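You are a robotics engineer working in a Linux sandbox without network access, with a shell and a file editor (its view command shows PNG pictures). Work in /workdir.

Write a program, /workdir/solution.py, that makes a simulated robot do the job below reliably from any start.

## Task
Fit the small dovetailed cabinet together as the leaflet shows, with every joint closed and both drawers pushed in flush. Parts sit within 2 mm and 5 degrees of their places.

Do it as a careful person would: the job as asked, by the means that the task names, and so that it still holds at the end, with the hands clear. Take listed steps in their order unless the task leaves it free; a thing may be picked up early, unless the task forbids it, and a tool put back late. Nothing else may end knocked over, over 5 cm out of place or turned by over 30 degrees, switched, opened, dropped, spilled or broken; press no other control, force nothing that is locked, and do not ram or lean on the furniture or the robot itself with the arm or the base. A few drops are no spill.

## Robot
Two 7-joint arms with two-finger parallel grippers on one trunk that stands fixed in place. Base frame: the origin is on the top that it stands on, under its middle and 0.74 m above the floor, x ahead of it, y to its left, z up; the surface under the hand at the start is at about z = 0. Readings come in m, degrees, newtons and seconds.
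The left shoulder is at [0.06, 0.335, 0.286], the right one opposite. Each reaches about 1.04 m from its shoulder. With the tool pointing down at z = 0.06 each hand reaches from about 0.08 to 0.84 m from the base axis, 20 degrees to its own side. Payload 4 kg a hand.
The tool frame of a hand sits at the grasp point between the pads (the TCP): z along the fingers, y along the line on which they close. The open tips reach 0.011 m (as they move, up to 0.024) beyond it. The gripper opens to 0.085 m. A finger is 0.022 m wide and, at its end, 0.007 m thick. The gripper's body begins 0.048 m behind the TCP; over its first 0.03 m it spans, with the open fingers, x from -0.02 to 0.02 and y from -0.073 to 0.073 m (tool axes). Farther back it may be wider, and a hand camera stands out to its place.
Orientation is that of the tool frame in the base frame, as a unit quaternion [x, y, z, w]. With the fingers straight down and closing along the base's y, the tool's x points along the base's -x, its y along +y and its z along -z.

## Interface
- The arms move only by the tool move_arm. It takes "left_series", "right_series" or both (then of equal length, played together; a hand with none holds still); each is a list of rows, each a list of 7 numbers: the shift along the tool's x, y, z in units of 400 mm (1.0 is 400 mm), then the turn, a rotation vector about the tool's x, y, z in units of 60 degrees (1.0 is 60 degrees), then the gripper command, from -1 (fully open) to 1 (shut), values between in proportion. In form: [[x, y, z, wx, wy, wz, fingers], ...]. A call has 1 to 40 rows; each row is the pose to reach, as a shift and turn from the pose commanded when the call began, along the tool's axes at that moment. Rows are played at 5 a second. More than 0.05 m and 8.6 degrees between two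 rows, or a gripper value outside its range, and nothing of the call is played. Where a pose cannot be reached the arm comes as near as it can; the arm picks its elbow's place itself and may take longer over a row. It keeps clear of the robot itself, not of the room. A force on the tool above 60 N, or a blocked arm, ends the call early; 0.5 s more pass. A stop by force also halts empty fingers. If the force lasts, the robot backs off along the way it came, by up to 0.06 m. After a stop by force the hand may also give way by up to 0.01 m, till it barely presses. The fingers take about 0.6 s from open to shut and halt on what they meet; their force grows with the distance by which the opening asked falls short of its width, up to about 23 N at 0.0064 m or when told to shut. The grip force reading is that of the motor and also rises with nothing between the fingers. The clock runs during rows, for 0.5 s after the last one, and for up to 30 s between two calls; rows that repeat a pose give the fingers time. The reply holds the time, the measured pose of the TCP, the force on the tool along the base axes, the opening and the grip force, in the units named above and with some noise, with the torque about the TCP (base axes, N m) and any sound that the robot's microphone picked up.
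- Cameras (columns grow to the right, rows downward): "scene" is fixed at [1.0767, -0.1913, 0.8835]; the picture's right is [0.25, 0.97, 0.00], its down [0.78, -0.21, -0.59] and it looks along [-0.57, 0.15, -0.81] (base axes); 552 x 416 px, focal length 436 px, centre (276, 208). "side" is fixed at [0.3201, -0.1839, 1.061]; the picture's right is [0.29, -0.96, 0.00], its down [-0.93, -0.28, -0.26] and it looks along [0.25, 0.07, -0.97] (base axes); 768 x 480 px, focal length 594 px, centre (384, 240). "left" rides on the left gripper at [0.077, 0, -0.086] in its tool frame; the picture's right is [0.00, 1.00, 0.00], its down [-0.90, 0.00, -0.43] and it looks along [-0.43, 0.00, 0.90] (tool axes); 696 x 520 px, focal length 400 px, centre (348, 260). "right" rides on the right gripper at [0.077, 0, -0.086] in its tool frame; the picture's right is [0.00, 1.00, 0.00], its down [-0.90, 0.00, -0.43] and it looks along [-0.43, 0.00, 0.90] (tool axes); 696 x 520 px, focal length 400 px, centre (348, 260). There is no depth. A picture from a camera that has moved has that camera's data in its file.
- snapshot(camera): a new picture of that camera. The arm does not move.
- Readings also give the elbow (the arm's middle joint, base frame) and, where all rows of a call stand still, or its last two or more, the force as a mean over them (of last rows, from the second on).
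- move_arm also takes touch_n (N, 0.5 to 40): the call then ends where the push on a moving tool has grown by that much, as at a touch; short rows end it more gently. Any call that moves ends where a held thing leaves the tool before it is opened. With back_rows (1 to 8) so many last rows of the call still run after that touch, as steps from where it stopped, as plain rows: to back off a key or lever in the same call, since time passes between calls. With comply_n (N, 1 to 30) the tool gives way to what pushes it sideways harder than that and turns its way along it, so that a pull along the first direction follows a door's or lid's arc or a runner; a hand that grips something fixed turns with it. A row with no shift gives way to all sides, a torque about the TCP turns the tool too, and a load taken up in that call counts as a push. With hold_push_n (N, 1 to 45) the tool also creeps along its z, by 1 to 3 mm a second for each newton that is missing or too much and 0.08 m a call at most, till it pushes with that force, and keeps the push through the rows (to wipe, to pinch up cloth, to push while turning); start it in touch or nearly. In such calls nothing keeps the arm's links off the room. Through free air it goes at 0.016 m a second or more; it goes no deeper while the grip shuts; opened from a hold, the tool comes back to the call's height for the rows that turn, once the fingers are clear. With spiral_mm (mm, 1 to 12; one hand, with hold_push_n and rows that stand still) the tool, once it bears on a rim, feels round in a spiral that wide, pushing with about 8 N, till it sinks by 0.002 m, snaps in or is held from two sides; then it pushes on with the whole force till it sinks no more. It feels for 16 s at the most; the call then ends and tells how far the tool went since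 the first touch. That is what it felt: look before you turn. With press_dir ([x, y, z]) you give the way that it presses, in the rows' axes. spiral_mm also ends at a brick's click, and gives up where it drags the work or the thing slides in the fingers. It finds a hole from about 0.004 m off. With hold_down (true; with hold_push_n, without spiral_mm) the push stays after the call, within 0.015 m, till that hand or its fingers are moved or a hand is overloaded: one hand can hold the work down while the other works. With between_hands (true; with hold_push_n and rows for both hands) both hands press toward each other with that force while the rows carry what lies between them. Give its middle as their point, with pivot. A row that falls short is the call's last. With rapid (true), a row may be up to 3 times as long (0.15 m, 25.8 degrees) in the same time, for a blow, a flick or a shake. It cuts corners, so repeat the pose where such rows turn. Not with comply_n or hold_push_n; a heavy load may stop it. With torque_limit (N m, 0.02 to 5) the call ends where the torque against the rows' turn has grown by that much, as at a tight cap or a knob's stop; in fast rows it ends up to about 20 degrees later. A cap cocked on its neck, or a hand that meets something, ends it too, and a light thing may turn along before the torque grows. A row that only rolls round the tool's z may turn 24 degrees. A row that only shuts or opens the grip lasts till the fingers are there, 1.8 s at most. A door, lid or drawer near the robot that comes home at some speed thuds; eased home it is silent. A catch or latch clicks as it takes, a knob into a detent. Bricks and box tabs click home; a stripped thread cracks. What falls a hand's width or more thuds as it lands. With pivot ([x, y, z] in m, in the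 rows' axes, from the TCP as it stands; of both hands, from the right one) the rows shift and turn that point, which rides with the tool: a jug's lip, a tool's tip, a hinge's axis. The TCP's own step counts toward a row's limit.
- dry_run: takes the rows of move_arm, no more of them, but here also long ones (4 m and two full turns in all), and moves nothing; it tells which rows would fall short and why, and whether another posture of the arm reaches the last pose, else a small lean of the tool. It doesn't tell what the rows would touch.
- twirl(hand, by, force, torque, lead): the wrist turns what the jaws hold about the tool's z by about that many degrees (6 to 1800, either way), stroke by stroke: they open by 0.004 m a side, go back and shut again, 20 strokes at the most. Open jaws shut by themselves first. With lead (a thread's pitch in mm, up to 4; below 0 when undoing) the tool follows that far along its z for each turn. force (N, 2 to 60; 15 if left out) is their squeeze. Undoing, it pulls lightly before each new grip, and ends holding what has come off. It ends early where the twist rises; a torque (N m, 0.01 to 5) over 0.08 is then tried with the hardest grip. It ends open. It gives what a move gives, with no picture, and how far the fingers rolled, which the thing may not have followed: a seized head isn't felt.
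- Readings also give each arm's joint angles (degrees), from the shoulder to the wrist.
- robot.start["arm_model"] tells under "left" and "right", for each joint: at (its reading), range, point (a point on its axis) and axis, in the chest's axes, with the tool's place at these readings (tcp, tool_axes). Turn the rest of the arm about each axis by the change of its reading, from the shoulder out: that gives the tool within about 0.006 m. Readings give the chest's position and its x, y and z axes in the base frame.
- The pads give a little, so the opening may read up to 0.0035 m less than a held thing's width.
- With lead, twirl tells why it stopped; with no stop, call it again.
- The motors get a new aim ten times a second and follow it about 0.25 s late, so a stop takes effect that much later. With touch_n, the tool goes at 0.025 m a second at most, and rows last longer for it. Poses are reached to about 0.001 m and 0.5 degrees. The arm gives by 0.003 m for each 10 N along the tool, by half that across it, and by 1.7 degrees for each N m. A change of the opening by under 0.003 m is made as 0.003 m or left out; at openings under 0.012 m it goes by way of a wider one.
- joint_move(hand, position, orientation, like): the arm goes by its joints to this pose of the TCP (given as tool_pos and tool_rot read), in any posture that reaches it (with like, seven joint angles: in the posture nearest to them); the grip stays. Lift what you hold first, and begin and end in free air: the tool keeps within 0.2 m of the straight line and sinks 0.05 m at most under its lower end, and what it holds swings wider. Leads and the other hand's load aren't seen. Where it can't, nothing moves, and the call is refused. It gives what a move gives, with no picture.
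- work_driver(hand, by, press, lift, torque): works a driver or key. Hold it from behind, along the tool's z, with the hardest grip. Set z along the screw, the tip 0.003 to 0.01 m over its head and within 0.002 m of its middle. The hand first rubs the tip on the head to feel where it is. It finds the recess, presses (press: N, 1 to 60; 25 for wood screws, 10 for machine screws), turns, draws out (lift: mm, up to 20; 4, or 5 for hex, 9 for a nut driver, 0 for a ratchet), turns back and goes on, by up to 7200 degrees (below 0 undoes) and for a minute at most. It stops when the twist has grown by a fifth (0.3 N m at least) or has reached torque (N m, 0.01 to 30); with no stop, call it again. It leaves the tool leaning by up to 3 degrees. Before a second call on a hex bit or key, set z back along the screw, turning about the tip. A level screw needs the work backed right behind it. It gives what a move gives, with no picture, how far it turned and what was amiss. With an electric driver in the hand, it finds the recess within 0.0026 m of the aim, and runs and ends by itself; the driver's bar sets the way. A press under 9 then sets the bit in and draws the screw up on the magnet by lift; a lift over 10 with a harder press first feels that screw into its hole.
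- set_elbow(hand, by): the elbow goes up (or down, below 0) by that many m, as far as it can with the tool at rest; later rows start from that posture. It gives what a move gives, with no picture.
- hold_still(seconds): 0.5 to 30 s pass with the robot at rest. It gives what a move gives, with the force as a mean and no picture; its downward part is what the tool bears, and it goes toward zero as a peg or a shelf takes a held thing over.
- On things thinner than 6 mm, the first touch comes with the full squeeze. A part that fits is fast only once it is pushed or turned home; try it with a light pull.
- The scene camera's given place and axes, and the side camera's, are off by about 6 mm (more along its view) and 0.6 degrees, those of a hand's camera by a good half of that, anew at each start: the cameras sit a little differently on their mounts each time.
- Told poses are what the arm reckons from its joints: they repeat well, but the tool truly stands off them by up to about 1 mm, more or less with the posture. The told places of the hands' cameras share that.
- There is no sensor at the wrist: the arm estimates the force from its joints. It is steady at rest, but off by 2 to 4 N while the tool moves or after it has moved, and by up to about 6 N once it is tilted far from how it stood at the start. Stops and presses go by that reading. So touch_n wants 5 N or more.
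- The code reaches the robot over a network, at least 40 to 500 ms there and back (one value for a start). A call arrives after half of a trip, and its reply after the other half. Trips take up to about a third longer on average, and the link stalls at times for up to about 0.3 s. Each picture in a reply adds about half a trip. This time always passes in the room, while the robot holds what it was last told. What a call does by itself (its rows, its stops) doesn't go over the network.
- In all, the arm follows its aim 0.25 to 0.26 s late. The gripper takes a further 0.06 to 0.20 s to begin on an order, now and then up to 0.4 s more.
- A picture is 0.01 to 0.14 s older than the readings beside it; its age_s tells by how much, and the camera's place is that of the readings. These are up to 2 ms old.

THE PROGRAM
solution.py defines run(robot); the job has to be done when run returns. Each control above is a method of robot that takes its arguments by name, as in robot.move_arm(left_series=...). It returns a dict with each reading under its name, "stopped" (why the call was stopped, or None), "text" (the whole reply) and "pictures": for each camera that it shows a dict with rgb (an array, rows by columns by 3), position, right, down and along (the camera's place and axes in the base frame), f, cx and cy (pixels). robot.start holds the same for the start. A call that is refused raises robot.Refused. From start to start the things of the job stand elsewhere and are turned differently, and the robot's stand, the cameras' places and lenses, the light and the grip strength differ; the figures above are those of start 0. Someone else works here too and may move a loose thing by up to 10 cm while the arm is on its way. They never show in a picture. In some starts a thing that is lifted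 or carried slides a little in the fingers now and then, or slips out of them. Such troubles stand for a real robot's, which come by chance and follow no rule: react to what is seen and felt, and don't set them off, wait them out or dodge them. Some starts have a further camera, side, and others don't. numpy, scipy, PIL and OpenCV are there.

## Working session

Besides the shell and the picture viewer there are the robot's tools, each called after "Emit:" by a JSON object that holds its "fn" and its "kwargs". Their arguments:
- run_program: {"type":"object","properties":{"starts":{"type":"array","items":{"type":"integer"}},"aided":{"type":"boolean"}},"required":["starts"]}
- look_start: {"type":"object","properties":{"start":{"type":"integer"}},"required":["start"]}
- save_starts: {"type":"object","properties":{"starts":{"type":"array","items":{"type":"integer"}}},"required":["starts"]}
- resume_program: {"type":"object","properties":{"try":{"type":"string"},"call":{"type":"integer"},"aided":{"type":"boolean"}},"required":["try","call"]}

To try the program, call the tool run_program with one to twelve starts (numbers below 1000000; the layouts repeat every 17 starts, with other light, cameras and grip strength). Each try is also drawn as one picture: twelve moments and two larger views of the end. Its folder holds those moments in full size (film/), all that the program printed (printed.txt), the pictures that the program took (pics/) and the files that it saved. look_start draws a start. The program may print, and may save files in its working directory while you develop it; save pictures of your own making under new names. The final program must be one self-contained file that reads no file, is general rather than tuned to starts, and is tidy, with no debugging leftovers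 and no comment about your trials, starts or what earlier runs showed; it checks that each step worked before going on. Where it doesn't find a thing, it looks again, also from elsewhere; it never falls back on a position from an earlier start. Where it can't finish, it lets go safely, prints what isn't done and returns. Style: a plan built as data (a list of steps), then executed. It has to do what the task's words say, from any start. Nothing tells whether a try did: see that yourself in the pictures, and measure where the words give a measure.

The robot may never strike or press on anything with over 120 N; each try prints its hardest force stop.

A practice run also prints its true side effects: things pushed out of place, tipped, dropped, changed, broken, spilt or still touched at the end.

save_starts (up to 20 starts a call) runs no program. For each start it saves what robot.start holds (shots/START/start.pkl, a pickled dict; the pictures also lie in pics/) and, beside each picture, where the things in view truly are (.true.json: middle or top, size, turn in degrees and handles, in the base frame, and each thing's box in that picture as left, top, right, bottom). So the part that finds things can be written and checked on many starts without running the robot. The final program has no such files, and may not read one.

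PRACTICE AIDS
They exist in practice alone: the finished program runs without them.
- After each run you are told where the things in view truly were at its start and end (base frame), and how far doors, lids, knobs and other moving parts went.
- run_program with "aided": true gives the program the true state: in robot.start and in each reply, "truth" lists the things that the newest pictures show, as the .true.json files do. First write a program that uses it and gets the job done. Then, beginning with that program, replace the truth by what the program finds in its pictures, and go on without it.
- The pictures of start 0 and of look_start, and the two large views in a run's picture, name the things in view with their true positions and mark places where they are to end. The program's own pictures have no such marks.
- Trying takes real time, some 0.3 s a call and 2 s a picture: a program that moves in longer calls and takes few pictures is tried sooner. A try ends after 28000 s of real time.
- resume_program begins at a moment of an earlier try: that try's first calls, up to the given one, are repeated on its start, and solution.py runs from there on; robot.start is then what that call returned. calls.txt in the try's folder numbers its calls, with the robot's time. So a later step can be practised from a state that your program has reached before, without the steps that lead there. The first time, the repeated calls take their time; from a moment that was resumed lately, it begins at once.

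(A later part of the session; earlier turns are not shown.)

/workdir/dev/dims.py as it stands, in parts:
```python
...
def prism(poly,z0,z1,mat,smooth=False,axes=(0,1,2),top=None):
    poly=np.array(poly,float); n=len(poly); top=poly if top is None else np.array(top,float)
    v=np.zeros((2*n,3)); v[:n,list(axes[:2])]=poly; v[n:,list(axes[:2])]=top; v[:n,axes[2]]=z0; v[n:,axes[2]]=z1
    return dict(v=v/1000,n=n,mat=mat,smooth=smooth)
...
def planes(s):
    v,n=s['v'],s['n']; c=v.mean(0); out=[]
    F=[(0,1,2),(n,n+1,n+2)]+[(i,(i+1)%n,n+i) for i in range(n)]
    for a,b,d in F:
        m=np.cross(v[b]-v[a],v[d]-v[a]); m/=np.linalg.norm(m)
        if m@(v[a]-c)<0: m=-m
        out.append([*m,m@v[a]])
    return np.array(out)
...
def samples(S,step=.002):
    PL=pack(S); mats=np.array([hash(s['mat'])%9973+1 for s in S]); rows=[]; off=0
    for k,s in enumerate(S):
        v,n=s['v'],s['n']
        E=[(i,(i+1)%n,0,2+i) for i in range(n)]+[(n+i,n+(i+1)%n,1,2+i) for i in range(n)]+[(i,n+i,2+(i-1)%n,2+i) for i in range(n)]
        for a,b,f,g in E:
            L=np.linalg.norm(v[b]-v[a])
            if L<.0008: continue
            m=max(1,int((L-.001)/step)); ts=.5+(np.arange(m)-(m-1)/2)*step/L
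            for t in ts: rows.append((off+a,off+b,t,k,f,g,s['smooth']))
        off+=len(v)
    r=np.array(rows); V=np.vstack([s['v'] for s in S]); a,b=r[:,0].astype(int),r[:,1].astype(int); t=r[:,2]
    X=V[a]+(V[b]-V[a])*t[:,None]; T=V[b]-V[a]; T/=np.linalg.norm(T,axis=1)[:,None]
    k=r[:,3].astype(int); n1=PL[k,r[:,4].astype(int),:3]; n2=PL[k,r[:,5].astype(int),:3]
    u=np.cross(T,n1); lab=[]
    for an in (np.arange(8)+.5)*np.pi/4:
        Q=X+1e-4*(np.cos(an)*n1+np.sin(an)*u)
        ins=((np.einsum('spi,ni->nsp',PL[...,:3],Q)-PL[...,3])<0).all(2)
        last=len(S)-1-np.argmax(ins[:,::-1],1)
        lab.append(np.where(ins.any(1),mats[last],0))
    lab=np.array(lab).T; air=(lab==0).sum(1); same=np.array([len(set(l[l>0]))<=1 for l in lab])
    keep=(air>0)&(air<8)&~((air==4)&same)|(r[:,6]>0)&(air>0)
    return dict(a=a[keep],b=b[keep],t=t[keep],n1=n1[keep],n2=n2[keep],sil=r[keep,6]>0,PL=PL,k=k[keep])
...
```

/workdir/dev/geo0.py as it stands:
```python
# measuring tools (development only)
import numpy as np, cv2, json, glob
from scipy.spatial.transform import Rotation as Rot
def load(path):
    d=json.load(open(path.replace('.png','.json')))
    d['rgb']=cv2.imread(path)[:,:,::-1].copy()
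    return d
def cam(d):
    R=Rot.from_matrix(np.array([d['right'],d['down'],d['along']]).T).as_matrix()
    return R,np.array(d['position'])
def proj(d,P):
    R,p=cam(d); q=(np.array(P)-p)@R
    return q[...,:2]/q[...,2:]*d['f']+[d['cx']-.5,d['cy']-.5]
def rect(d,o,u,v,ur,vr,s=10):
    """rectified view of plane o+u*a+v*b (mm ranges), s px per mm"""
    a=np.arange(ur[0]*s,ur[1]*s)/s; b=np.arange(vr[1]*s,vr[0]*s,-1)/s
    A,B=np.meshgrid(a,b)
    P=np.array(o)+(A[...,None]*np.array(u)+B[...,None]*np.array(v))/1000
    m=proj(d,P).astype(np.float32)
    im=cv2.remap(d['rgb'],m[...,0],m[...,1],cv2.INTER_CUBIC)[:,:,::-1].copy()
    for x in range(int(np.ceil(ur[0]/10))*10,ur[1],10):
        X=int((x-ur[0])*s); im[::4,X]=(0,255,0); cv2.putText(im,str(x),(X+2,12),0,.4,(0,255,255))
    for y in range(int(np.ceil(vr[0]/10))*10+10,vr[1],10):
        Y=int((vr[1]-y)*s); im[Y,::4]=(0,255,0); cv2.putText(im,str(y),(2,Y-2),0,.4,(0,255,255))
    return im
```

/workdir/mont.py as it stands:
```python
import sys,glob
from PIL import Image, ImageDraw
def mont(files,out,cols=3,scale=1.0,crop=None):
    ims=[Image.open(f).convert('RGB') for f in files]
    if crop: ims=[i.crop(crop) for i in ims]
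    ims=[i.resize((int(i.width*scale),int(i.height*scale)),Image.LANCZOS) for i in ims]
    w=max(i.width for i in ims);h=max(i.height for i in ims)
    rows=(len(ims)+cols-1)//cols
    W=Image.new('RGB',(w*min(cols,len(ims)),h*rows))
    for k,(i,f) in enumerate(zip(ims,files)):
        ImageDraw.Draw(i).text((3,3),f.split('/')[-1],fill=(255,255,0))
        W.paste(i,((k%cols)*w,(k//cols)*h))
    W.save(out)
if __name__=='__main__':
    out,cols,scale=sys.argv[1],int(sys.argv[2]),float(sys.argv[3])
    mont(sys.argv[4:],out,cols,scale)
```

View /tmp/m.png

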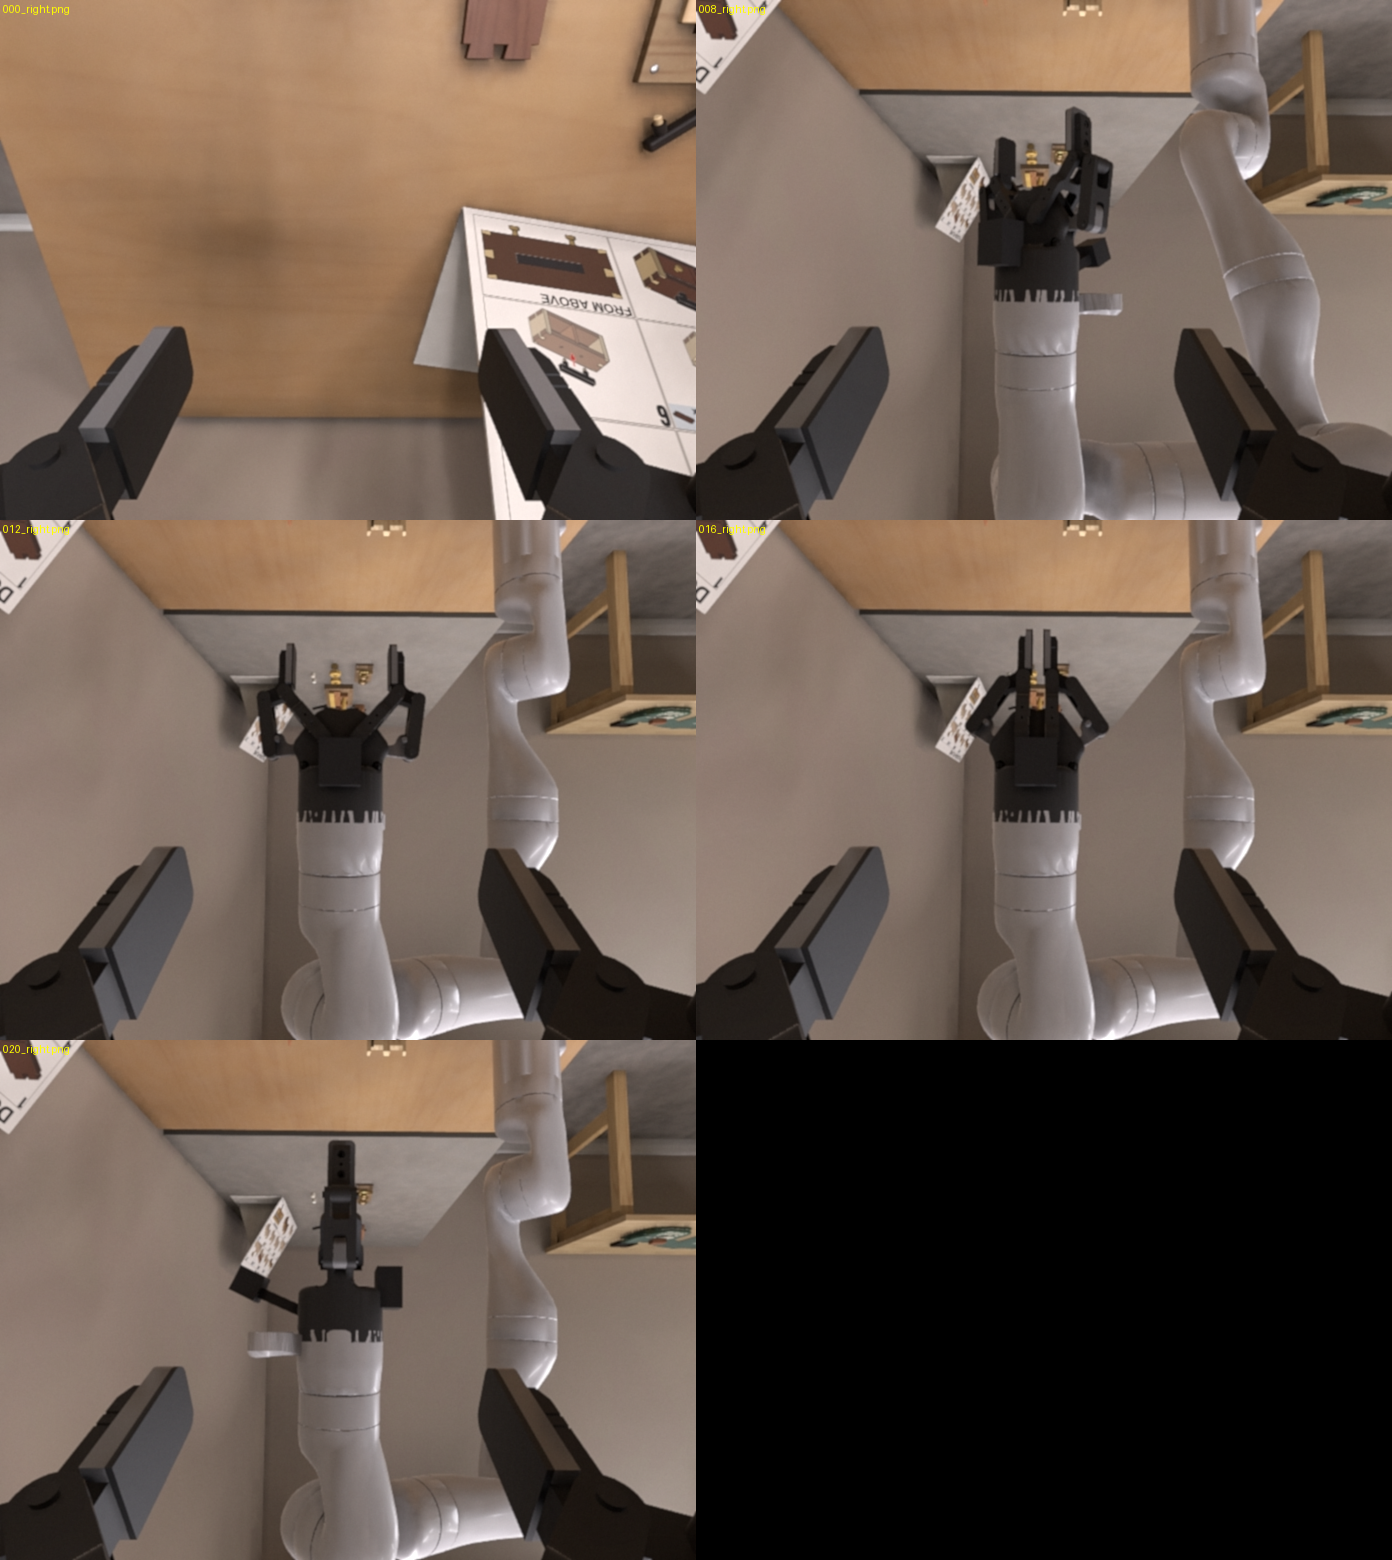

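```bash
cd /workdir; cat > /tmp/a.py <<'E'
import sys; sys.path.insert(0,'dev')
from geo0 import *
ims=[]
for n in ('012','016','020'):
    d=load(f'runs/007_start16/pics/{n}_right.png')
    ims.append(rect(d,[.33,.12,.36],[1,0,0],[0,0,1],(-110,110),(-40,260),2.4 if 0 else 2))
cv2.imwrite('/tmp/m.png',np.hstack(ims))
E
sed -i 's/for x in range(int(np.ceil(ur\[0\]\/10))\*10,ur\[1\],10)/for x in range(int(np.ceil(ur[0]\/10))*10,ur[1],10 if s>3 else 20)/' dev/geo0.py; python3 /tmp/a.py
```

```text
(no output)
```

View /tmp/m.png

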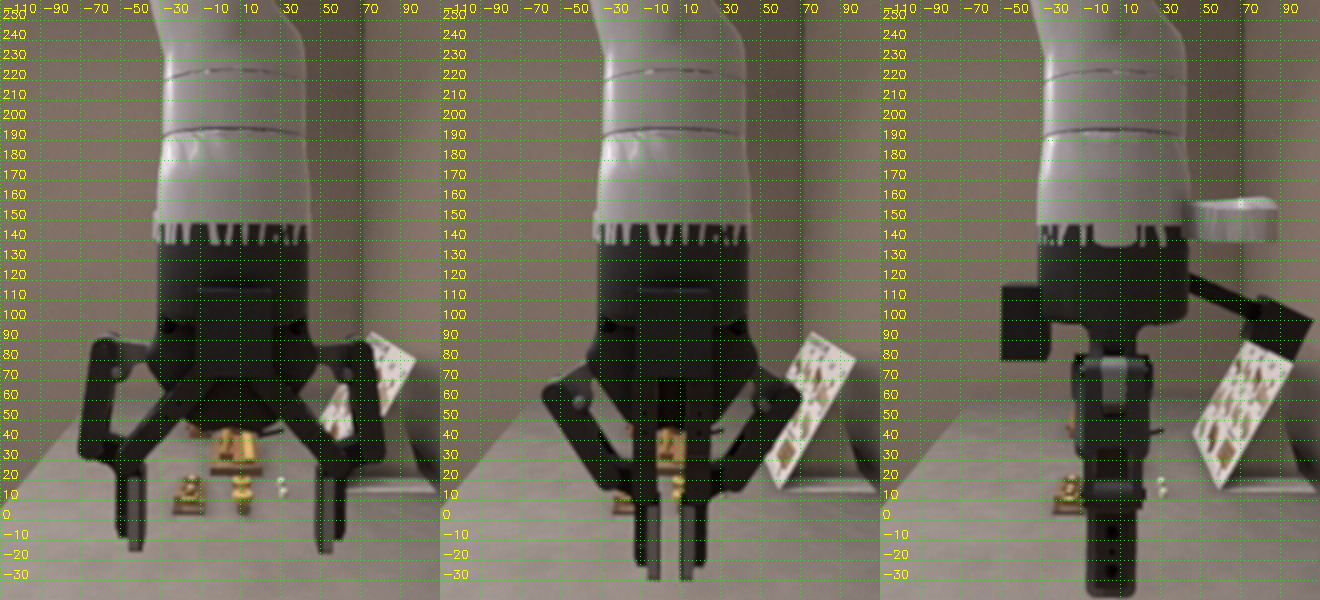

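```bash
cd /workdir; python3 mont.py /tmp/m.png 4 0.55 $(for s in 0 3 7 8 12 13 25 34 50 101 1000 54321; do ls shots/$s/pics/*_scene.png; done); python3 - <<'E'
import pickle,numpy as np
d=pickle.load(open('/workdir/shots/3/start.pkl','rb'))
for k,v in d['pictures']['left'].items():
    if k!='rgb': print(k,v)
print(d['arm_model']['left'])
print([k for k in d])
E
cat shots/3/pics/*left.true.json | head -c 1200
```

```text
position [0.3358 0.2025 0.3759]
right [9.e-04 1.e+00 2.e-04]
down [ 0.9028 -0.001   0.43  ]
along [ 4.300e-01 -2.000e-04 -9.028e-01]
f 400.5
cx 348.0
cy 260.0
age_s 0.029
{'at': [-5.83, 13.14, -31.71, 97.23, 7.21, 71.71, 152.52], 'range': [[-175.0, 175.0], [-126.0, 126.0], [-175.0, 175.0], [2.0, 145.0], [-175.0, 175.0], [-117.0, 117.0], [-175.0, 175.0]], 'point': [[0.06, 0.33, -0.1283], [0.0595, 0.3353, 0.0], [0.1064, 0.3465, 0.2049], [0.1512, 0.3457, 0.4105], [0.3241, 0.2486, 0.3458], [0.4132, 0.2021, 0.3125], [0.413, 0.2019, 0.145]], 'axis': [[0.0, 0.0, -1.0], [-0.1016, 0.9948, 0.0], [0.2261, 0.0231, 0.9738], [0.4227, 0.8983, -0.1194], [0.8422, -0.4381, -0.3143], [0.4614, 0.8872, -0.0003], [-0.0006, -0.0001, -1.0]], 'slides': [False, False, False, False, False, False, False], 'tcp': [0.413, 0.2019, 0.003], 'tool_axes': [[-1.0, -0.0001, 0.0006], [-0.0001, 1.0, -0.0001], [-0.0006, -0.0001, -1.0]]}
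['stopped', 'text', 'clock', 'left_tool_pos', 'left_tool_rot', 'left_force', 'left_torque', 'left_width', 'left_grip_force', 'left_joint angles', 'left_elbow', 'right_tool_pos', 'right_tool_rot', 'right_force', 'right_torque', 'right_width', 'right_grip_force', 'right_joint angles', 'right_elbow', 'chest position', 'chest axes', 'pictures', 'arm_model']
{"time_s": 0.0, "things": [{"name": "cabinet top", "centre": [0.074, -0.19, 0.005], "size": [0.14, 0.06, 0.01], "yaw": 118.0, "tilt": 0, "foot_top_z": [0.0, 0.01]}, {"name": "cabinet side", "centre": [0.215, 0.255, 0.036], "size": [0.01, 0.06, 0.059], "yaw": 90.0, "tilt": 180, "foot_top_z": [0.006, 0.065]}, {"name": "small drawer", "centre": [0.17, 0.007, 0.02], "size": [0.055, 0.062, 0.039], "yaw": -40.0, "tilt": 0, "foot_top_z": [0.0, 0.039]}, {"name": "cabinet side", "centre": [0.215, 0.145, 0.036], "size": [0.01, 0.06, 0.059], "yaw": -90.0, "tilt": 0, "foot_top_z": [0.006, 0.065]}, {"name": "small drawer", "centre": [0.389, 0.055, 0.02], "size": [0.055, 0.062, 0.039], "yaw": -146.0, "tilt": 0, "foot_top_z": [0.0, 0.039], "box": [112, 94, 217, 188]}, {"name": "divider", "centre": [0.215, 0.2, 0.029], "size": [0.008, 0.049, 0.046], "yaw": -90.0, "tilt": 0, "foot_top_z": [0.006, 0.052]}, {"name": "back panel", "centre": [0.367, 0.2, 0.028], "size": [0.127, 0.004, 0.04], "yaw": -90.0, "tilt": 0, "foot_top_z": [0.008, 0.048], "box": [261, 105, 429, 115]}, {"name": "cabinet handle", "centre": [0.151, 0.171, 0.015], "size": [0.072, 0.012, 0.029], "yaw": -68.0, "tilt": 0, "foot_top_z":
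```

View /tmp/m.png

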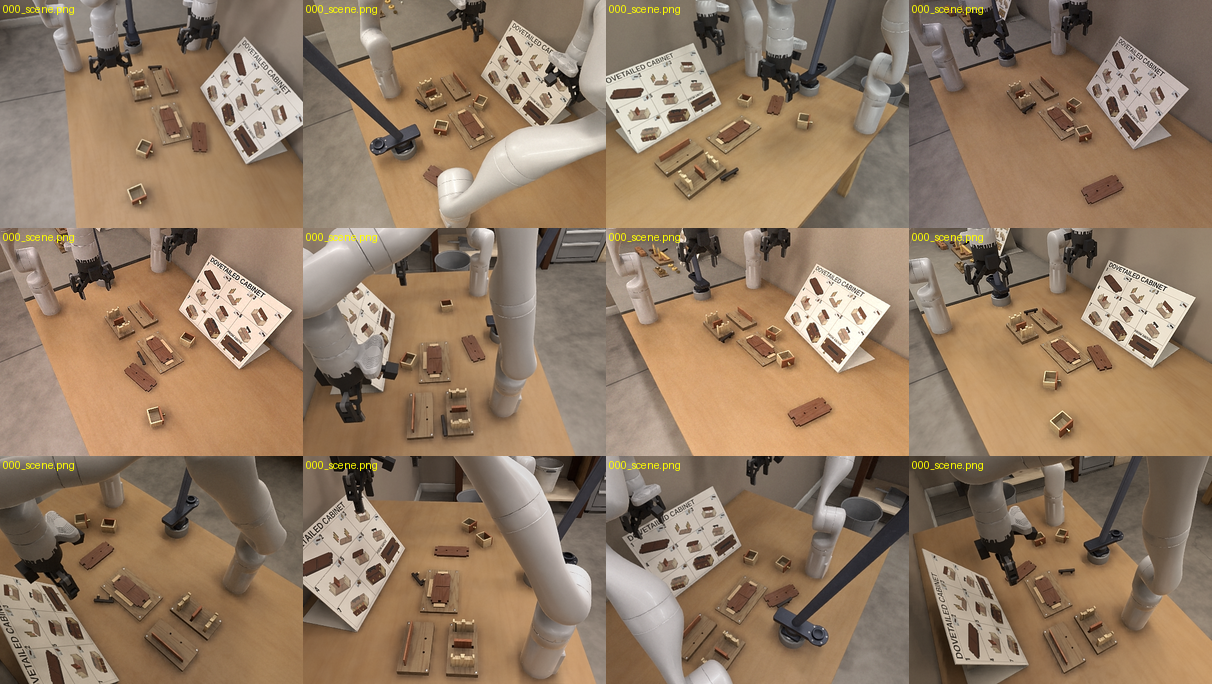

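```bash
cd /workdir; cat > /tmp/a.py <<'E'
import sys; sys.path.insert(0,'dev')
from geo0 import *
import json
ims=[]
for s,c in ((0,'scene'),(12,'scene'),(7,'scene')):
    f=glob.glob(f'shots/{s}/pics/*{c}.png')[0]; d=load(f)
    t=[t for t in json.load(open(f.replace('.png','.true.json')))['things'] if t['name']=='leaflet'][0]
    R=Rot.from_euler('z',t['yaw'],degrees=True).as_matrix(); o=np.array(t['centre'])*[1,1,0]
    im=cv2.resize(d['rgb'][:,:,::-1],None,fx=2,fy=2,interpolation=cv2.INTER_CUBIC)
    P=np.array([(x,y,z) for x in(-.21,.21) for y,z in((-.0965,0),(.0965,0),(.02,.265))])
    uv=(proj(d,P@R.T+o)*2).round().astype(int)
    for a,b in((0,1),(1,2),(2,0),(3,4),(4,5),(5,3),(0,3),(2,5)): cv2.line(im,tuple(uv[a].tolist()),tuple(uv[b].tolist()),(0,255,0),1)
    m=uv.mean(0).astype(int); im=cv2.copyMakeBorder(im,300,300,300,300,0); ims.append(im[m[1]+60:m[1]+540,m[0]+70:m[0]+530])
cv2.imwrite('/tmp/m.png',np.hstack(ims))
E
python3 /tmp/a.py
```

```text
(no output)
```

View /tmp/m.png

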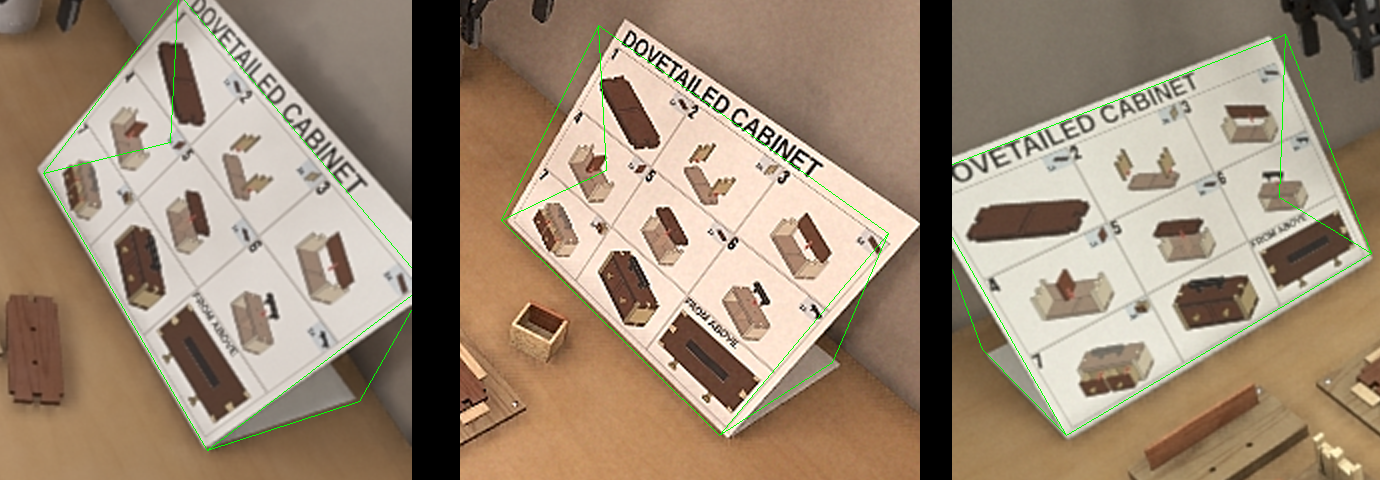

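```bash
mkdir -p /workdir/src; cd /workdir; cat > src/a_shapes.py <<'E'
"""Fit the dovetailed cabinet together with two arms and their hand cameras.

Lengths are in mm, angles in degrees, forces in N and poses are 4 x 4 matrices in the base frame.
The cabinet's own axes are x along its length, y toward its back and z up.
"""
import itertools
from collections import namedtuple

import cv2
import numpy as np
from numpy.linalg import inv, norm
from scipy.spatial import cKDTree
from scipy.spatial.transform import Rotation


class Trouble(Exception):
    """An action could not be done or did not have its effect."""


# ---------------------------------------------------------------------------------- poses

X, Y, Z = np.eye(3)


def frame(position, axes=np.eye(3)):
    result = np.eye(4)
    result[:3, :3], result[:3, 3] = axes, position
    return result


def pose(x=0., y=0., z=0., rx=0., ry=0., rz=0.):
    return frame((x, y, z), Rotation.from_rotvec((rx, ry, rz), degrees=True).as_matrix())


def twist(motion):
    """The six numbers that pose() turns into this motion."""
    return np.r_[motion[:3, 3], Rotation.from_matrix(motion[:3, :3]).as_rotvec(degrees=True)]


def gap(first, second):
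    """Distance and angle between two poses."""
    change = twist(inv(first) @ second)
    return norm(change[:3]), norm(change[3:])


def carry(motion, points):
    return points @ np.swapaxes(motion[..., :3, :3], -1, -2) + motion[..., None, :3, 3]


def unit(vectors):
    return vectors / np.maximum(norm(vectors, axis=-1, keepdims=True), 1e-9)


def rigid(axes):
    return Rotation.from_matrix(axes).as_matrix()


# --------------------------------------------------------------------------------- shapes

TABLE, WALNUT, MAPLE, CHERRY, BLACK, OAK, PAPER, OTHER = range(8)


class Prism:
    """A convex solid: an outline drawn out along one axis, tapering if a second outline is given."""

    def __init__(self, outline, low, high, material, axis=2, far_outline=None, rounded=False):
        count = len(outline)
        ends = [np.insert(np.array(points, float), axis, level, axis=1)
                for points, level in ((outline, low), (far_outline or outline, high))]
        self.corners, self.material, self.rounded = np.vstack(ends), material, rounded
        self.faces = [list(range(count)), list(range(count, 2 * count))]
        self.edges = []
        for i in range(count):
            j = (i + 1) % count
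            self.faces.append([i, j, count + j, count + i])
            self.edges += [(i, j, 0, 2 + i), (count + i, count + j, 1, 2 + i), (j, count + j, 2 + i, 2 + j)]
        a, b, c = self.corners[[face[:3] for face in self.faces]].transpose(1, 0, 2)
        normals = unit(np.cross(b - a, c - a))
        normals *= np.sign((normals * (a - self.corners.mean(0))).sum(1))[:, None]
        self.planes = np.c_[normals, (normals * a).sum(1)]

    def edge_samples(self, step):
        for a, b, first, second in self.edges:
            start, end = self.corners[a], self.corners[b]
            along = unit(end - start)
            for offset in spaced(norm(end - start) - 1, step):
                yield (start + end) / 2 + offset * along, along, self.planes[first, :3], self.planes[second, :3]

    def face_samples(self, step):
        for index, face in enumerate(self.faces):
            corners, normal = self.corners[face], self.planes[index, :3]
            axes = np.array([unit(corners[1] - corners[0]), np.cross(normal, unit(corners[1] - corners[0]))])
            others = np.delete(self.planes, index, axis=0)
            for offset in itertools.product(*(spaced(size - 2, step) for size in np.ptp(corners @ axes.T, axis=0))):
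                point = corners.mean(0) + offset @ axes
                if (others[:, :3] @ point < others[:, 3] - 0.1).all():
                    yield point, normal


def spaced(length, step):
    count = max(1, int(length / step) + 1)
    return (np.arange(count) - (count - 1) / 2) * step


def block(xs, ys, zs, material):
    return Prism([(xs[0], ys[0]), (xs[1], ys[0]), (xs[1], ys[1]), (xs[0], ys[1])], *zs, material)


def circle(u, v, radius):
    return [(u + radius * np.cos(a), v + radius * np.sin(a)) for a in np.radians(np.arange(15, 360, 30))]


def both(half):
    return -half, half


class Shape:
    """Prisms joined into one body, with sample points on its creases and on its faces."""

    def __init__(self, prisms, step=2.):
        most = max(len(prism.planes) for prism in prisms)
        self.planes = np.array([np.resize(prism.planes, (most, 4)) for prism in prisms])
        self.boxes = np.array([(prism.corners.min(0), prism.corners.max(0)) for prism in prisms])
        self.corners = np.vstack([prism.corners for prism in prisms])
        self.low, self.high = self.corners.min(0), self.corners.max(0)
        self.materials = np.array([prism.material for prism in prisms])

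        edges = [(sample, prism.rounded) for prism in prisms for sample in prism.edge_samples(step)]
        point, along, first, second = np.array([sample for sample, _ in edges]).transpose(1, 0, 2)
        rounded = np.array([flag for _, flag in edges])
        ring = np.array([self.material_at(point + 0.1 * (np.cos(a) * first + np.sin(a) * np.cross(along, first)))
                         for a in np.radians(np.arange(22.5, 360, 45))])
        air = (ring < 0).sum(0)
        flat = (air == 4) & ((ring == ring.max(0)).sum(0) == 4) & ~rounded
        keep = (air > 0) & (air < 8) & ~flat
        self.edge, self.along, self.rounded = point[keep], along[keep], rounded[keep]
        self.flanks = np.stack([first, second], axis=1)[keep]

        faces = [(sample, prism.material) for prism in prisms for sample in prism.face_samples(2.5 * step)]
        point, normal = np.array([sample for sample, _ in faces]).transpose(1, 0, 2)
        keep = self.material_at(point + 0.01 * normal) < 0
        self.face, self.facing = point[keep], normal[keep]
        self.material = np.array([material for _, material in faces])[keep]

    def material_at(self, points):
        inside = (np.einsum('spi,ni->nsp', self.planes[..., :3], points) < self.planes[..., 3]).all(2)
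        return np.where(inside, self.materials, -1).max(1)

    def hides(self, points, eye):
        """Which points the body hides from an eye, all in its own frame."""
        rays, centre = eye - points, (self.low + self.high) / 2
        share = (((centre - points) * rays).sum(1) / (rays * rays).sum(1)).clip(0, 1)
        near = norm(points + share[:, None] * rays - centre, axis=1) < norm(self.high - centre)
        normals, offsets = self.planes[..., :3], self.planes[..., 3] - 0.05
        heights = offsets - np.einsum('spi,ni->nsp', normals, points[near])
        slopes = normals @ eye - offsets + heights + 1e-9
        enter = np.where(slopes < 0, heights / slopes, 0).max(2).clip(0, None)
        leave = np.where(slopes > 0, heights / slopes, 1).min(2).clip(None, 1)
        near[near] = (leave - enter > 1e-4).any(1)
        return near


def board(groove_floor):
    """Bottom or top: a walnut board with two tails at each end and a groove that stops short of the back."""
    prisms = [block(both(4.55), (19.55, 30), both(5), WALNUT), block(both(4.55), (-30, 19.55), groove_floor, WALNUT)]
    for sx in both(1):
        prisms.append(block((sx * 4.55, sx * 59.6), both(30), both(5), WALNUT))
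        for sy in both(1):
            tail = np.array([(59.6, 6.05), (70, 4.25), (70, 25.75), (59.6, 24.05)]) * (sx, sy)
            prisms.append(Prism(tail.tolist(), -5, 5, WALNUT))
    return prisms


def holes(y, top):
    return [Prism(circle(x, y, 3.5), top - 1, top + 0.02, OTHER) for x in both(22)]


def side():
    prisms = [block(both(5), (-30, 19.45), both(19.9), MAPLE), block(both(5), (24.1, 30), both(19.9), MAPLE),
              block((-0.9, 5), (19.45, 24.1), both(19.9), MAPLE)]
    for heights in ((19.9, 29.65), (-29.65, -19.9)):
        prisms.append(Prism([(-5, -5.45), (5, -3.8), (5, 3.8), (-5, 5.45)], *heights, MAPLE))
        prisms += [Prism([(-5, s * 24.6), (5, s * 26.1), (5, s * 30), (-5, s * 30)], *heights, MAPLE) for s in both(1)]
    return prisms


def drawer():
    prisms = [block(both(27.55), (-18, -12.15), both(19.5), CHERRY), block(both(23.55), (26.3, 30), both(19.5), MAPLE),
              block(both(23.55), (-12.15, 26.3), (-19.5, -15.5), OTHER),
              Prism(circle(0, 0, 6.1), -30.4, -25, OTHER, axis=1, rounded=True),
              Prism(circle(0, 0, 2.3), -25, -18, OTHER, axis=1, rounded=True)]
    for s in both(1):
        wall = [(s * 27.25, -12.15), (s * 27.25, 29), (s * 26.25, 30), (s * 23.55, 30), (s * 23.55, -12.15)]
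        prisms.append(Prism(wall, -19.5, 19.5, MAPLE))
    return prisms


def handle():
    centres = [(3.55, 12), (-3.55, 12), (-3.55, 6.5), (3.55, 6.5)]
    section = [(y + 2.5 * np.cos(a), z + 2.5 * np.sin(a)) for quarter, (y, z) in enumerate(centres)
               for a in np.radians(90 * quarter + np.array([0, 45, 90]))]
    prisms = [Prism(section, -35.7, 35.7, BLACK, axis=0, rounded=True)]
    for x in both(22):
        prisms += [Prism(circle(x, 0, 5.55), -7.3, 4, BLACK, far_outline=circle(x, 0, 4.5), rounded=True),
                   Prism(circle(x, 0, 2.9), -14.5, -7.3, MAPLE, rounded=True)]
    return prisms


def jig():
    stops = [block((s * 71.3, s * 84.6), both(18.2), (9, 15), MAPLE) for s in both(1)]
    return stops + [block(both(100.5), both(60.5), (0, 9), OAK), block(both(42.3), (31.3, 44.6), (9, 15), MAPLE)]


def leaflet():
    """A sheet that leans back, cut into strips so that their boxes follow its slope."""
    line = np.linspace((-96.5, 0), (57, 265), 12)
    return [Prism([low, low + (2, 0), high + (2, 0), high], -210, 210, PAPER, axis=0)
            for low, high in zip(line, line[1:])]


SHAPES = {
    'jig': Shape(jig()),
    'wide rack': Shape([block(both(80), both(42), (0, 18), OAK)]),
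    'long rack': Shape([block(both(80), (-64, 20), (0, 18), OAK)] + holes(-44, 18)),
    'leaflet': Shape(leaflet(), step=8.),
    'bottom': Shape(board((-5, 1.65))),
    'side': Shape(side()),
    'back panel': Shape([block(both(63.5), both(1.93), both(19.85), CHERRY)]),
    'divider': Shape([block(both(3.85), both(24.3), both(22.8), CHERRY)]),
    'top': Shape(board((-1.65, 5)) + holes(0, 5)),
    'handle': Shape(handle()),
    'drawer': Shape(drawer()),
}


class Thing:
    """Something on the table. Its pose is None while unknown, and its home is set once it is fitted."""

    def __init__(self, kind, at=None, home=None):
        self.kind, self.shape, self.pose, self.home = kind, SHAPES[kind], at, home

    @property
    def centre(self):
        return self.pose[:3, 3]


E
cat > src/b_vision.py <<'E'
# --------------------------------------------------------------------------------- vision

CAMERA = pose(76.9, 0, -86.3, ry=-25.5) @ pose(rz=90)

Group = namedtuple('Group', 'things frame spread')
Group.__doc__ = """Things that may be off together, and by how much along and about the axes of a frame."""


class Lens:
    """What a hand camera's told data leave out: how it sits on its mount and how bright edges bleed."""

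    def __init__(self):
        self.mount, self.bleed, self.table_colour, self.calibrated = np.eye(4), 0.25, None, False


class View:
    """A picture from a hand camera, with the parts of it that the robot covers masked out."""

    def __init__(self, picture, lens):
        axes = rigid(np.array([picture[name] for name in ('right', 'down', 'along')]).T)
        self.told, self.lens = frame(1000 * np.array(picture['position']), axes), lens
        self.focal, self.middle = picture['f'], np.array([picture['cx'], picture['cy']]) - 0.5
        self.rgb = np.asarray(picture['rgb'], np.float32) / 255
        self.light = cv2.GaussianBlur(self.rgb ** 2.2, (0, 0), 0.6)
        self.free = np.zeros(self.rgb.shape[:2], np.uint8)
        self.free[5:-5, 5:-5] = 1

    @property
    def pose(self):
        return self.told @ self.lens.mount

    def project(self, points):
        local = (points - self.pose[:3, 3]) @ self.pose[:3, :3]
        return local[..., :2] / np.maximum(local[..., 2:], 1) * self.focal + self.middle, local

    def mask(self, spheres):
        for *centre, radius in spheres:
            ray = centre - self.pose[:3, 3]
            if unit(ray) @ self.pose[:3, 2] > 0.3 and norm(ray) > 1.5 * radius:
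                across = unit(np.cross(ray, self.pose[:3, 0]))
                ring = centre + np.array(circle(0, 0, radius * 1.1 + 1.5)) @ [across, np.cross(unit(ray), across)]
                cv2.fillConvexPoly(self.free, self.project(ring)[0].clip(-9999, 9999).astype(np.int32), 0)

    @staticmethod
    def pick(image, pixels):
        columns, rows = np.moveaxis((pixels + 0.5).astype(int), -1, 0)
        return image[rows.clip(0, image.shape[0] - 1), columns.clip(0, image.shape[1] - 1)]

    def sees(self, points, things):
        seen = self.pick(self.free, self.project(points)[0]) > 0
        seen &= points[:, 2] > -3
        for thing in things:
            back = inv(thing.pose)
            seen[seen] = ~thing.shape.hides(carry(back, points[seen]), (back @ self.pose)[:3, 3])
        return seen

    def edges_in_sight(self, thing, things):
        """Indices of the thing's edge samples that show; of round parts only the outline does."""
        shape = thing.shape
        rays = unit((inv(thing.pose) @ self.pose)[:3, 3] - shape.edge)
        facing = np.einsum('nfi,ni->nf', shape.flanks, rays)
        index = np.flatnonzero((~shape.rounded | (facing.prod(1) < 0)) & (abs((rays * shape.along).sum(1)) < 0.97))
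        return index[self.sees(carry(thing.pose, shape.edge[index]), things)]

    def outline(self, thing, index):
        """Edge samples in the base frame, in the picture, and their normals in the picture."""
        points = carry(thing.pose, thing.shape.edge[index])
        pixels = self.project(points)[0]
        along = unit(self.project(points + 0.1 * thing.shape.along[index] @ thing.pose[:3, :3].T)[0] - pixels)
        return points, pixels, along[:, ::-1] * (1, -1)

    def nearest_edges(self, pixels, normals, reach):
        """For each sample: how far along its normal the likeliest edge lies, its strength and its contrast."""
        steps = np.arange(-reach - 1, reach + 1.01, 0.5)
        profile = 0
        for aside in range(-2, 3):
            spots = (pixels + aside * normals[:, ::-1] * (1, -1))[:, None] + steps[:, None] * normals[:, None]
            profile = profile + cv2.remap(self.light, spots.astype(np.float32), None, cv2.INTER_CUBIC) / 5
        shade = 255 * profile.clip(0, None) ** (1 / 2.2)
        slope, strength = (norm(values[:, 2:] - values[:, :-2], axis=2) for values in (profile, shade))
        steps, rows = steps[1:-1], np.arange(len(pixels))
        peak = np.pad((slope[:, 1:-1] >= slope[:, :-2]) & (slope[:, 1:-1] > slope[:, 2:]), ((0, 0), (1, 1)))
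        merit = peak * np.sqrt(strength) * np.exp(-(steps / reach) ** 2)
        best = merit.argmax(1).clip(1, len(steps) - 2)
        before, at, after = (slope[rows, best + k] for k in (-1, 0, 1))
        offset = steps[best] + 0.25 * (before - after) / np.minimum(before - 2 * at + after, -1e-9)
        behind, ahead = (shade[rows, (best + k).clip(0, len(steps) + 1)].mean(1) for k in (-2, 4))
        found = merit.max(1) > 0
        return offset * found, strength[rows, best] * found, (ahead - behind) / (ahead + behind + 1)


def crowded(pixels, normals):
    """Which samples have a different edge so close beside them that the two blur together."""
    first, second = cKDTree(pixels).query_pairs(4., output_type='ndarray').T
    result = np.zeros(len(pixels), bool)
    for one, other in ((first, second), (second, first)):
        across = abs(((pixels[other] - pixels[one]) * normals[one]).sum(1))
        result[one[(across > 0.3) & (across < 3.2)]] = True
    return result


def fit(views, groups, scenery, reaches=(8, 5, 3, 2, 2), lens=None):
    """Move the groups, and if given the lens, till the things' edges lie on the edges in the views."""
    things = list(dict.fromkeys(thing for group in groups for thing in group.things))
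    blockers = list(dict.fromkeys(things + list(scenery)))
    spreads = [value for group in groups for value in group.spread] + [6, 6, 8, .6, .6, .6, .3] * bool(lens)
    prior, total = 1 / np.square(spreads), np.zeros(len(spreads))
    for count, reach in enumerate(reaches):
        if count % 2 == 0:
            sight = {(view, thing): view.edges_in_sight(thing, blockers) for view in views for thing in things}
        parts = [part for view in views for part in edge_equations(view, things, sight, groups, reach, lens)]
        if not parts:
            return
        slopes, offsets, trust = (np.concatenate(values) for values in zip(*parts))
        change = np.zeros(len(total))
        for softness in np.linspace(reach, max(reach / 5, 0.35), 8):
            weighted = slopes.T * trust / (1 + ((offsets - slopes @ change) / softness) ** 2)
            change = np.linalg.solve(weighted @ slopes + np.diag(prior), weighted @ offsets - prior * total)
        total += change
        for index, group in enumerate(groups):
            motion = group.frame @ pose(*change[6 * index:6 * index + 6]) @ inv(group.frame)
            for thing in group.things:
                thing.pose = motion @ thing.pose
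        if lens:
            lens.mount, lens.bleed = lens.mount @ pose(*change[-7:-1]), lens.bleed + change[-1]


def edge_equations(view, things, sight, groups, reach, lens):
    """How each unknown moves each edge sample along its normal, how far it should move, and its weight."""
    shown = [thing for thing in things if len(sight[view, thing])]
    if not shown:
        return
    owner = np.repeat(np.arange(len(shown)), [len(sight[view, thing]) for thing in shown])
    points, pixels, normals = (np.vstack(values) for values in
                               zip(*(view.outline(thing, sight[view, thing]) for thing in shown)))
    offsets, strength, contrast = view.nearest_edges(pixels, normals, reach)
    local = view.project(points)[1]
    pull = np.c_[normals, -(normals * local[:, :2]).sum(1) / local[:, 2]] * view.focal / local[:, 2:]
    columns = []
    for group in groups:
        member = np.array([thing in group.things for thing in shown])[owner, None]
        push = member * (pull @ view.pose[:3, :3].T @ group.frame[:3, :3])
        columns += [push, np.radians(np.cross(carry(inv(group.frame), points), push))]
    if lens:
        columns += [-pull, -np.radians(np.cross(local, pull)), -contrast[:, None]]
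    trust = ((strength - 3) / 12).clip(0, 1) * np.where(crowded(pixels, normals), 0.1, 1)
    yield np.hstack(columns), offsets + view.lens.bleed * contrast, trust


def edge_support(view, thing, things, only=None):
    """For each edge sample in sight, from 0 to 1, how clearly the picture has an edge there."""
    index = view.edges_in_sight(thing, things)
    if only is not None:
        index = index[only[index]]
    if not len(index):
        return np.zeros(0)
    offsets, strength, _ = view.nearest_edges(*view.outline(thing, index)[1:], 2)
    return ((strength - 3) / 6).clip(0, 1) * np.exp(-(offsets / 1.2) ** 2)


E
cat > /tmp/t1.py <<'E'
import time; t=time.time()
exec(open('/workdir/src/a_shapes.py').read()); exec(open('/workdir/src/b_vision.py').read()); print(time.time()-t)
for k,s in SHAPES.items(): print(k,len(s.edge),len(s.face))
print(CAMERA.round(3))
import glob,json
np.set_printoptions(suppress=True,precision=2,linewidth=200)
def load(path):
    d=json.load(open(path.replace('.png','.json'))); d['rgb']=cv2.imread(path)[:,:,::-1].copy(); return d
lens=Lens(); fs=sorted(glob.glob('/workdir/runs/004_start0/pics/*right.png'))
print(fs)
V=[View(load(f),lens) for f in fs[1:]]
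for v in V: print(twist(v.told@inv(CAMERA))[:3], v.told[:3,2]); v.free[325:,:230]=0; v.free[325:,470:]=0
B=[Thing('jig',pose(530,45,0)),Thing('bottom',pose(530,45,14)),Thing('wide rack',pose(300,-35)),Thing('long rack',pose(300,117)),Thing('side',pose(355,-35,35.8)),Thing('side',pose(245,-35,35.8,ry=180)),Thing('divider',pose(300,-35,28.7)),Thing('back panel',pose(300,117,27.7))]
t=time.time()
fit(V,[Group(B,frame(B[0].centre),(10,10,1,.2,.2,2))],[],(16,12,8,5),lens); print(twist(lens.mount),lens.bleed,time.time()-t)
fit(V,[Group(B,frame(B[0].centre),(10,10,1,.2,.2,2))]+[Group([b],frame(b.centre),(1,1,.3,.5,.5,1)) for b in B[1:]],[],(5,3,2,2),lens); print(twist(lens.mount),lens.bleed,time.time()-t)
for b in B: print(b.kind,twist(inv(B[0].pose)@b.pose),[round(float(np.mean(e)),2) for v in V for e in [edge_support(v,b,B)] if len(e)>20])
print(twist(B[0].pose))
E
python3 /tmp/t1.py
```

```text
0.3970911502838135
jig 1100 2253
wide rack 524 1480
long rack 548 1478
leaflet 392 966
bottom 678 836
side 506 366
back panel 344 484
divider 204 256
top 702 834
handle 812 308
drawer 996 867
[[  0.     -0.903  -0.431  76.9  ]
 [  1.      0.      0.      0.   ]
 [  0.     -0.431   0.903 -86.3  ]
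 [  0.      0.      0.      1.   ]]
['/workdir/runs/004_start0/pics/000_right.png', '/workdir/runs/004_start0/pics/004_right.png', '/workdir/runs/004_start0/pics/006_right.png', '/workdir/runs/004_start0/pics/009_right.png', '/workdir/runs/004_start0/pics/011_right.png', '/workdir/runs/004_start0/pics/013_right.png', '/workdir/runs/004_start0/pics/015_right.png', '/workdir/runs/004_start0/pics/017_right.png', '/workdir/runs/004_start0/pics/020_right.png', '/workdir/runs/004_start0/pics/023_right.png', '/workdir/runs/004_start0/pics/025_right.png', '/workdir/runs/004_start0/pics/028_right.png', '/workdir/runs/004_start0/pics/030_right.png', '/workdir/runs/004_start0/pics/032_right.png', '/workdir/runs/004_start0/pics/035_right.png', '/workdir/runs/004_start0/pics/038_right.png', '/workdir/runs/004_start0/pics/040_right.png', '/workdir/runs/004_start0/pics/042_right.png', '/workdir/runs/004_start0/pics/045_right.png', '/workdir/runs/004_start0/pics/047_right.png', '/workdir/runs/004_start0/pics/049_right.png', '/workdir/runs/004_start0/pics/052_right.png']
[558.01  45.53  80.71] [ 0.09 -0.   -1.  ]
[533.32  48.11  85.2 ] [ 0.3   0.3  -0.91]
[531.74  60.4   82.57] [ 0.13  0.23 -0.97]
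[530.45  48.78  82.46] [ 0.12  0.39 -0.91]
[530.72  49.99  82.48] [ 0.12  0.39 -0.91]
[535.95  52.53  81.75] [ 0.13  0.41 -0.9 ]
[539.68  47.7   81.68] [ 0.13  0.4  -0.91]
[ 624.01 -107.55   92.52] [ 0.48  0.59 -0.64]
[620.55 -72.35  92.45] [ 0.59 -0.48 -0.64]
[643.92 -88.7   95.85] [ 0.42  0.   -0.91]
[386.09 -35.73 104.15] [ 0.04 -0.   -1.  ]
[343.13 -33.86 115.36] [ 0.64 -0.   -0.76]
[299.31 -35.67 116.78] [ 0.35  0.36 -0.86]
[300.52  -3.77 109.31] [ 0.    0.03 -1.  ]
[299.57 -53.52 113.79] [-0.    0.71 -0.71]
[246.06  -3.32 104.68] [-0.    0.04 -1.  ]
[266.08  44.46 103.5 ] [ 0.    0.06 -1.  ]
[300.21  80.69 103.06] [-0.    0.64 -0.77]
[198.4   99.58  81.12] [-0.    0.09 -1.  ]
[199.03  69.62  86.32] [-0.32  0.38 -0.87]
[198.82  70.18  86.15] [-0.35  0.36 -0.87]
[ 1.44 -4.82 -7.3  -0.16 -0.11 -0.02] 0.08724340101622832 0.9992923736572266
[ 1.19 -4.65 -7.22 -0.12 -0.03 -0.04] 0.28091583695653344 1.761552333831787
jig [ 0. -0.  0.  0.  0.  0.] [0.5, 0.52, 0.77, 0.67, 0.73, 0.72, 0.76, 0.62, 0.18, 0.81, 0.69, 0.64, 0.78, 0.92, 0.74, 0.78, 0.83, 0.24]
bottom [-0.09 -0.04 14.38 -0.07 -0.03  0.01] [0.6, 0.52, 0.83, 0.77, 0.85, 0.87, 0.8, 0.7, 0.84, 0.77, 0.41, 0.71, 0.85]
wide rack [-229.51  -79.93   -0.26   -0.14   -0.15    0.03] [0.32, 0.72, 0.13, 0.66, 0.68, 0.65, 0.87, 0.81, 0.37, 0.66, 0.59, 0.58]
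long rack [-229.43   72.3     0.3     0.31   -0.75   -0.14] [0.24, 0.86, 0.58, 0.71, 0.6, 0.65, 0.13, 0.68, 0.84, 0.72, 0.82, 0.93, 0.5, 0.81, 0.83, 0.79]
side [-174.95  -80.02   35.71   -0.24    0.18   -0.13] [0.91, 0.48, 0.87, 0.75, 0.91, 0.81, 0.78, 0.64]
side [-284.71  -80.04   35.7     0.07  179.7    -0.49] [0.71, 0.82, 0.8, 0.87, 0.87, 0.8, 0.12, 0.81, 0.46, 0.49]
divider [-229.81  -80.1    28.52   -0.04   -0.38    0.01] [0.9, 0.58, 0.91, 0.93, 0.84, 0.85, 0.88, 0.65]
back panel [-229.68   71.86   27.72    0.08   -0.46   -0.15] [0.64, 0.63, 0.49, 0.77, 0.96, 0.36, 0.87, 0.87, 0.81]
[529.09  44.94  -2.36  -0.23   0.27   0.08]
```

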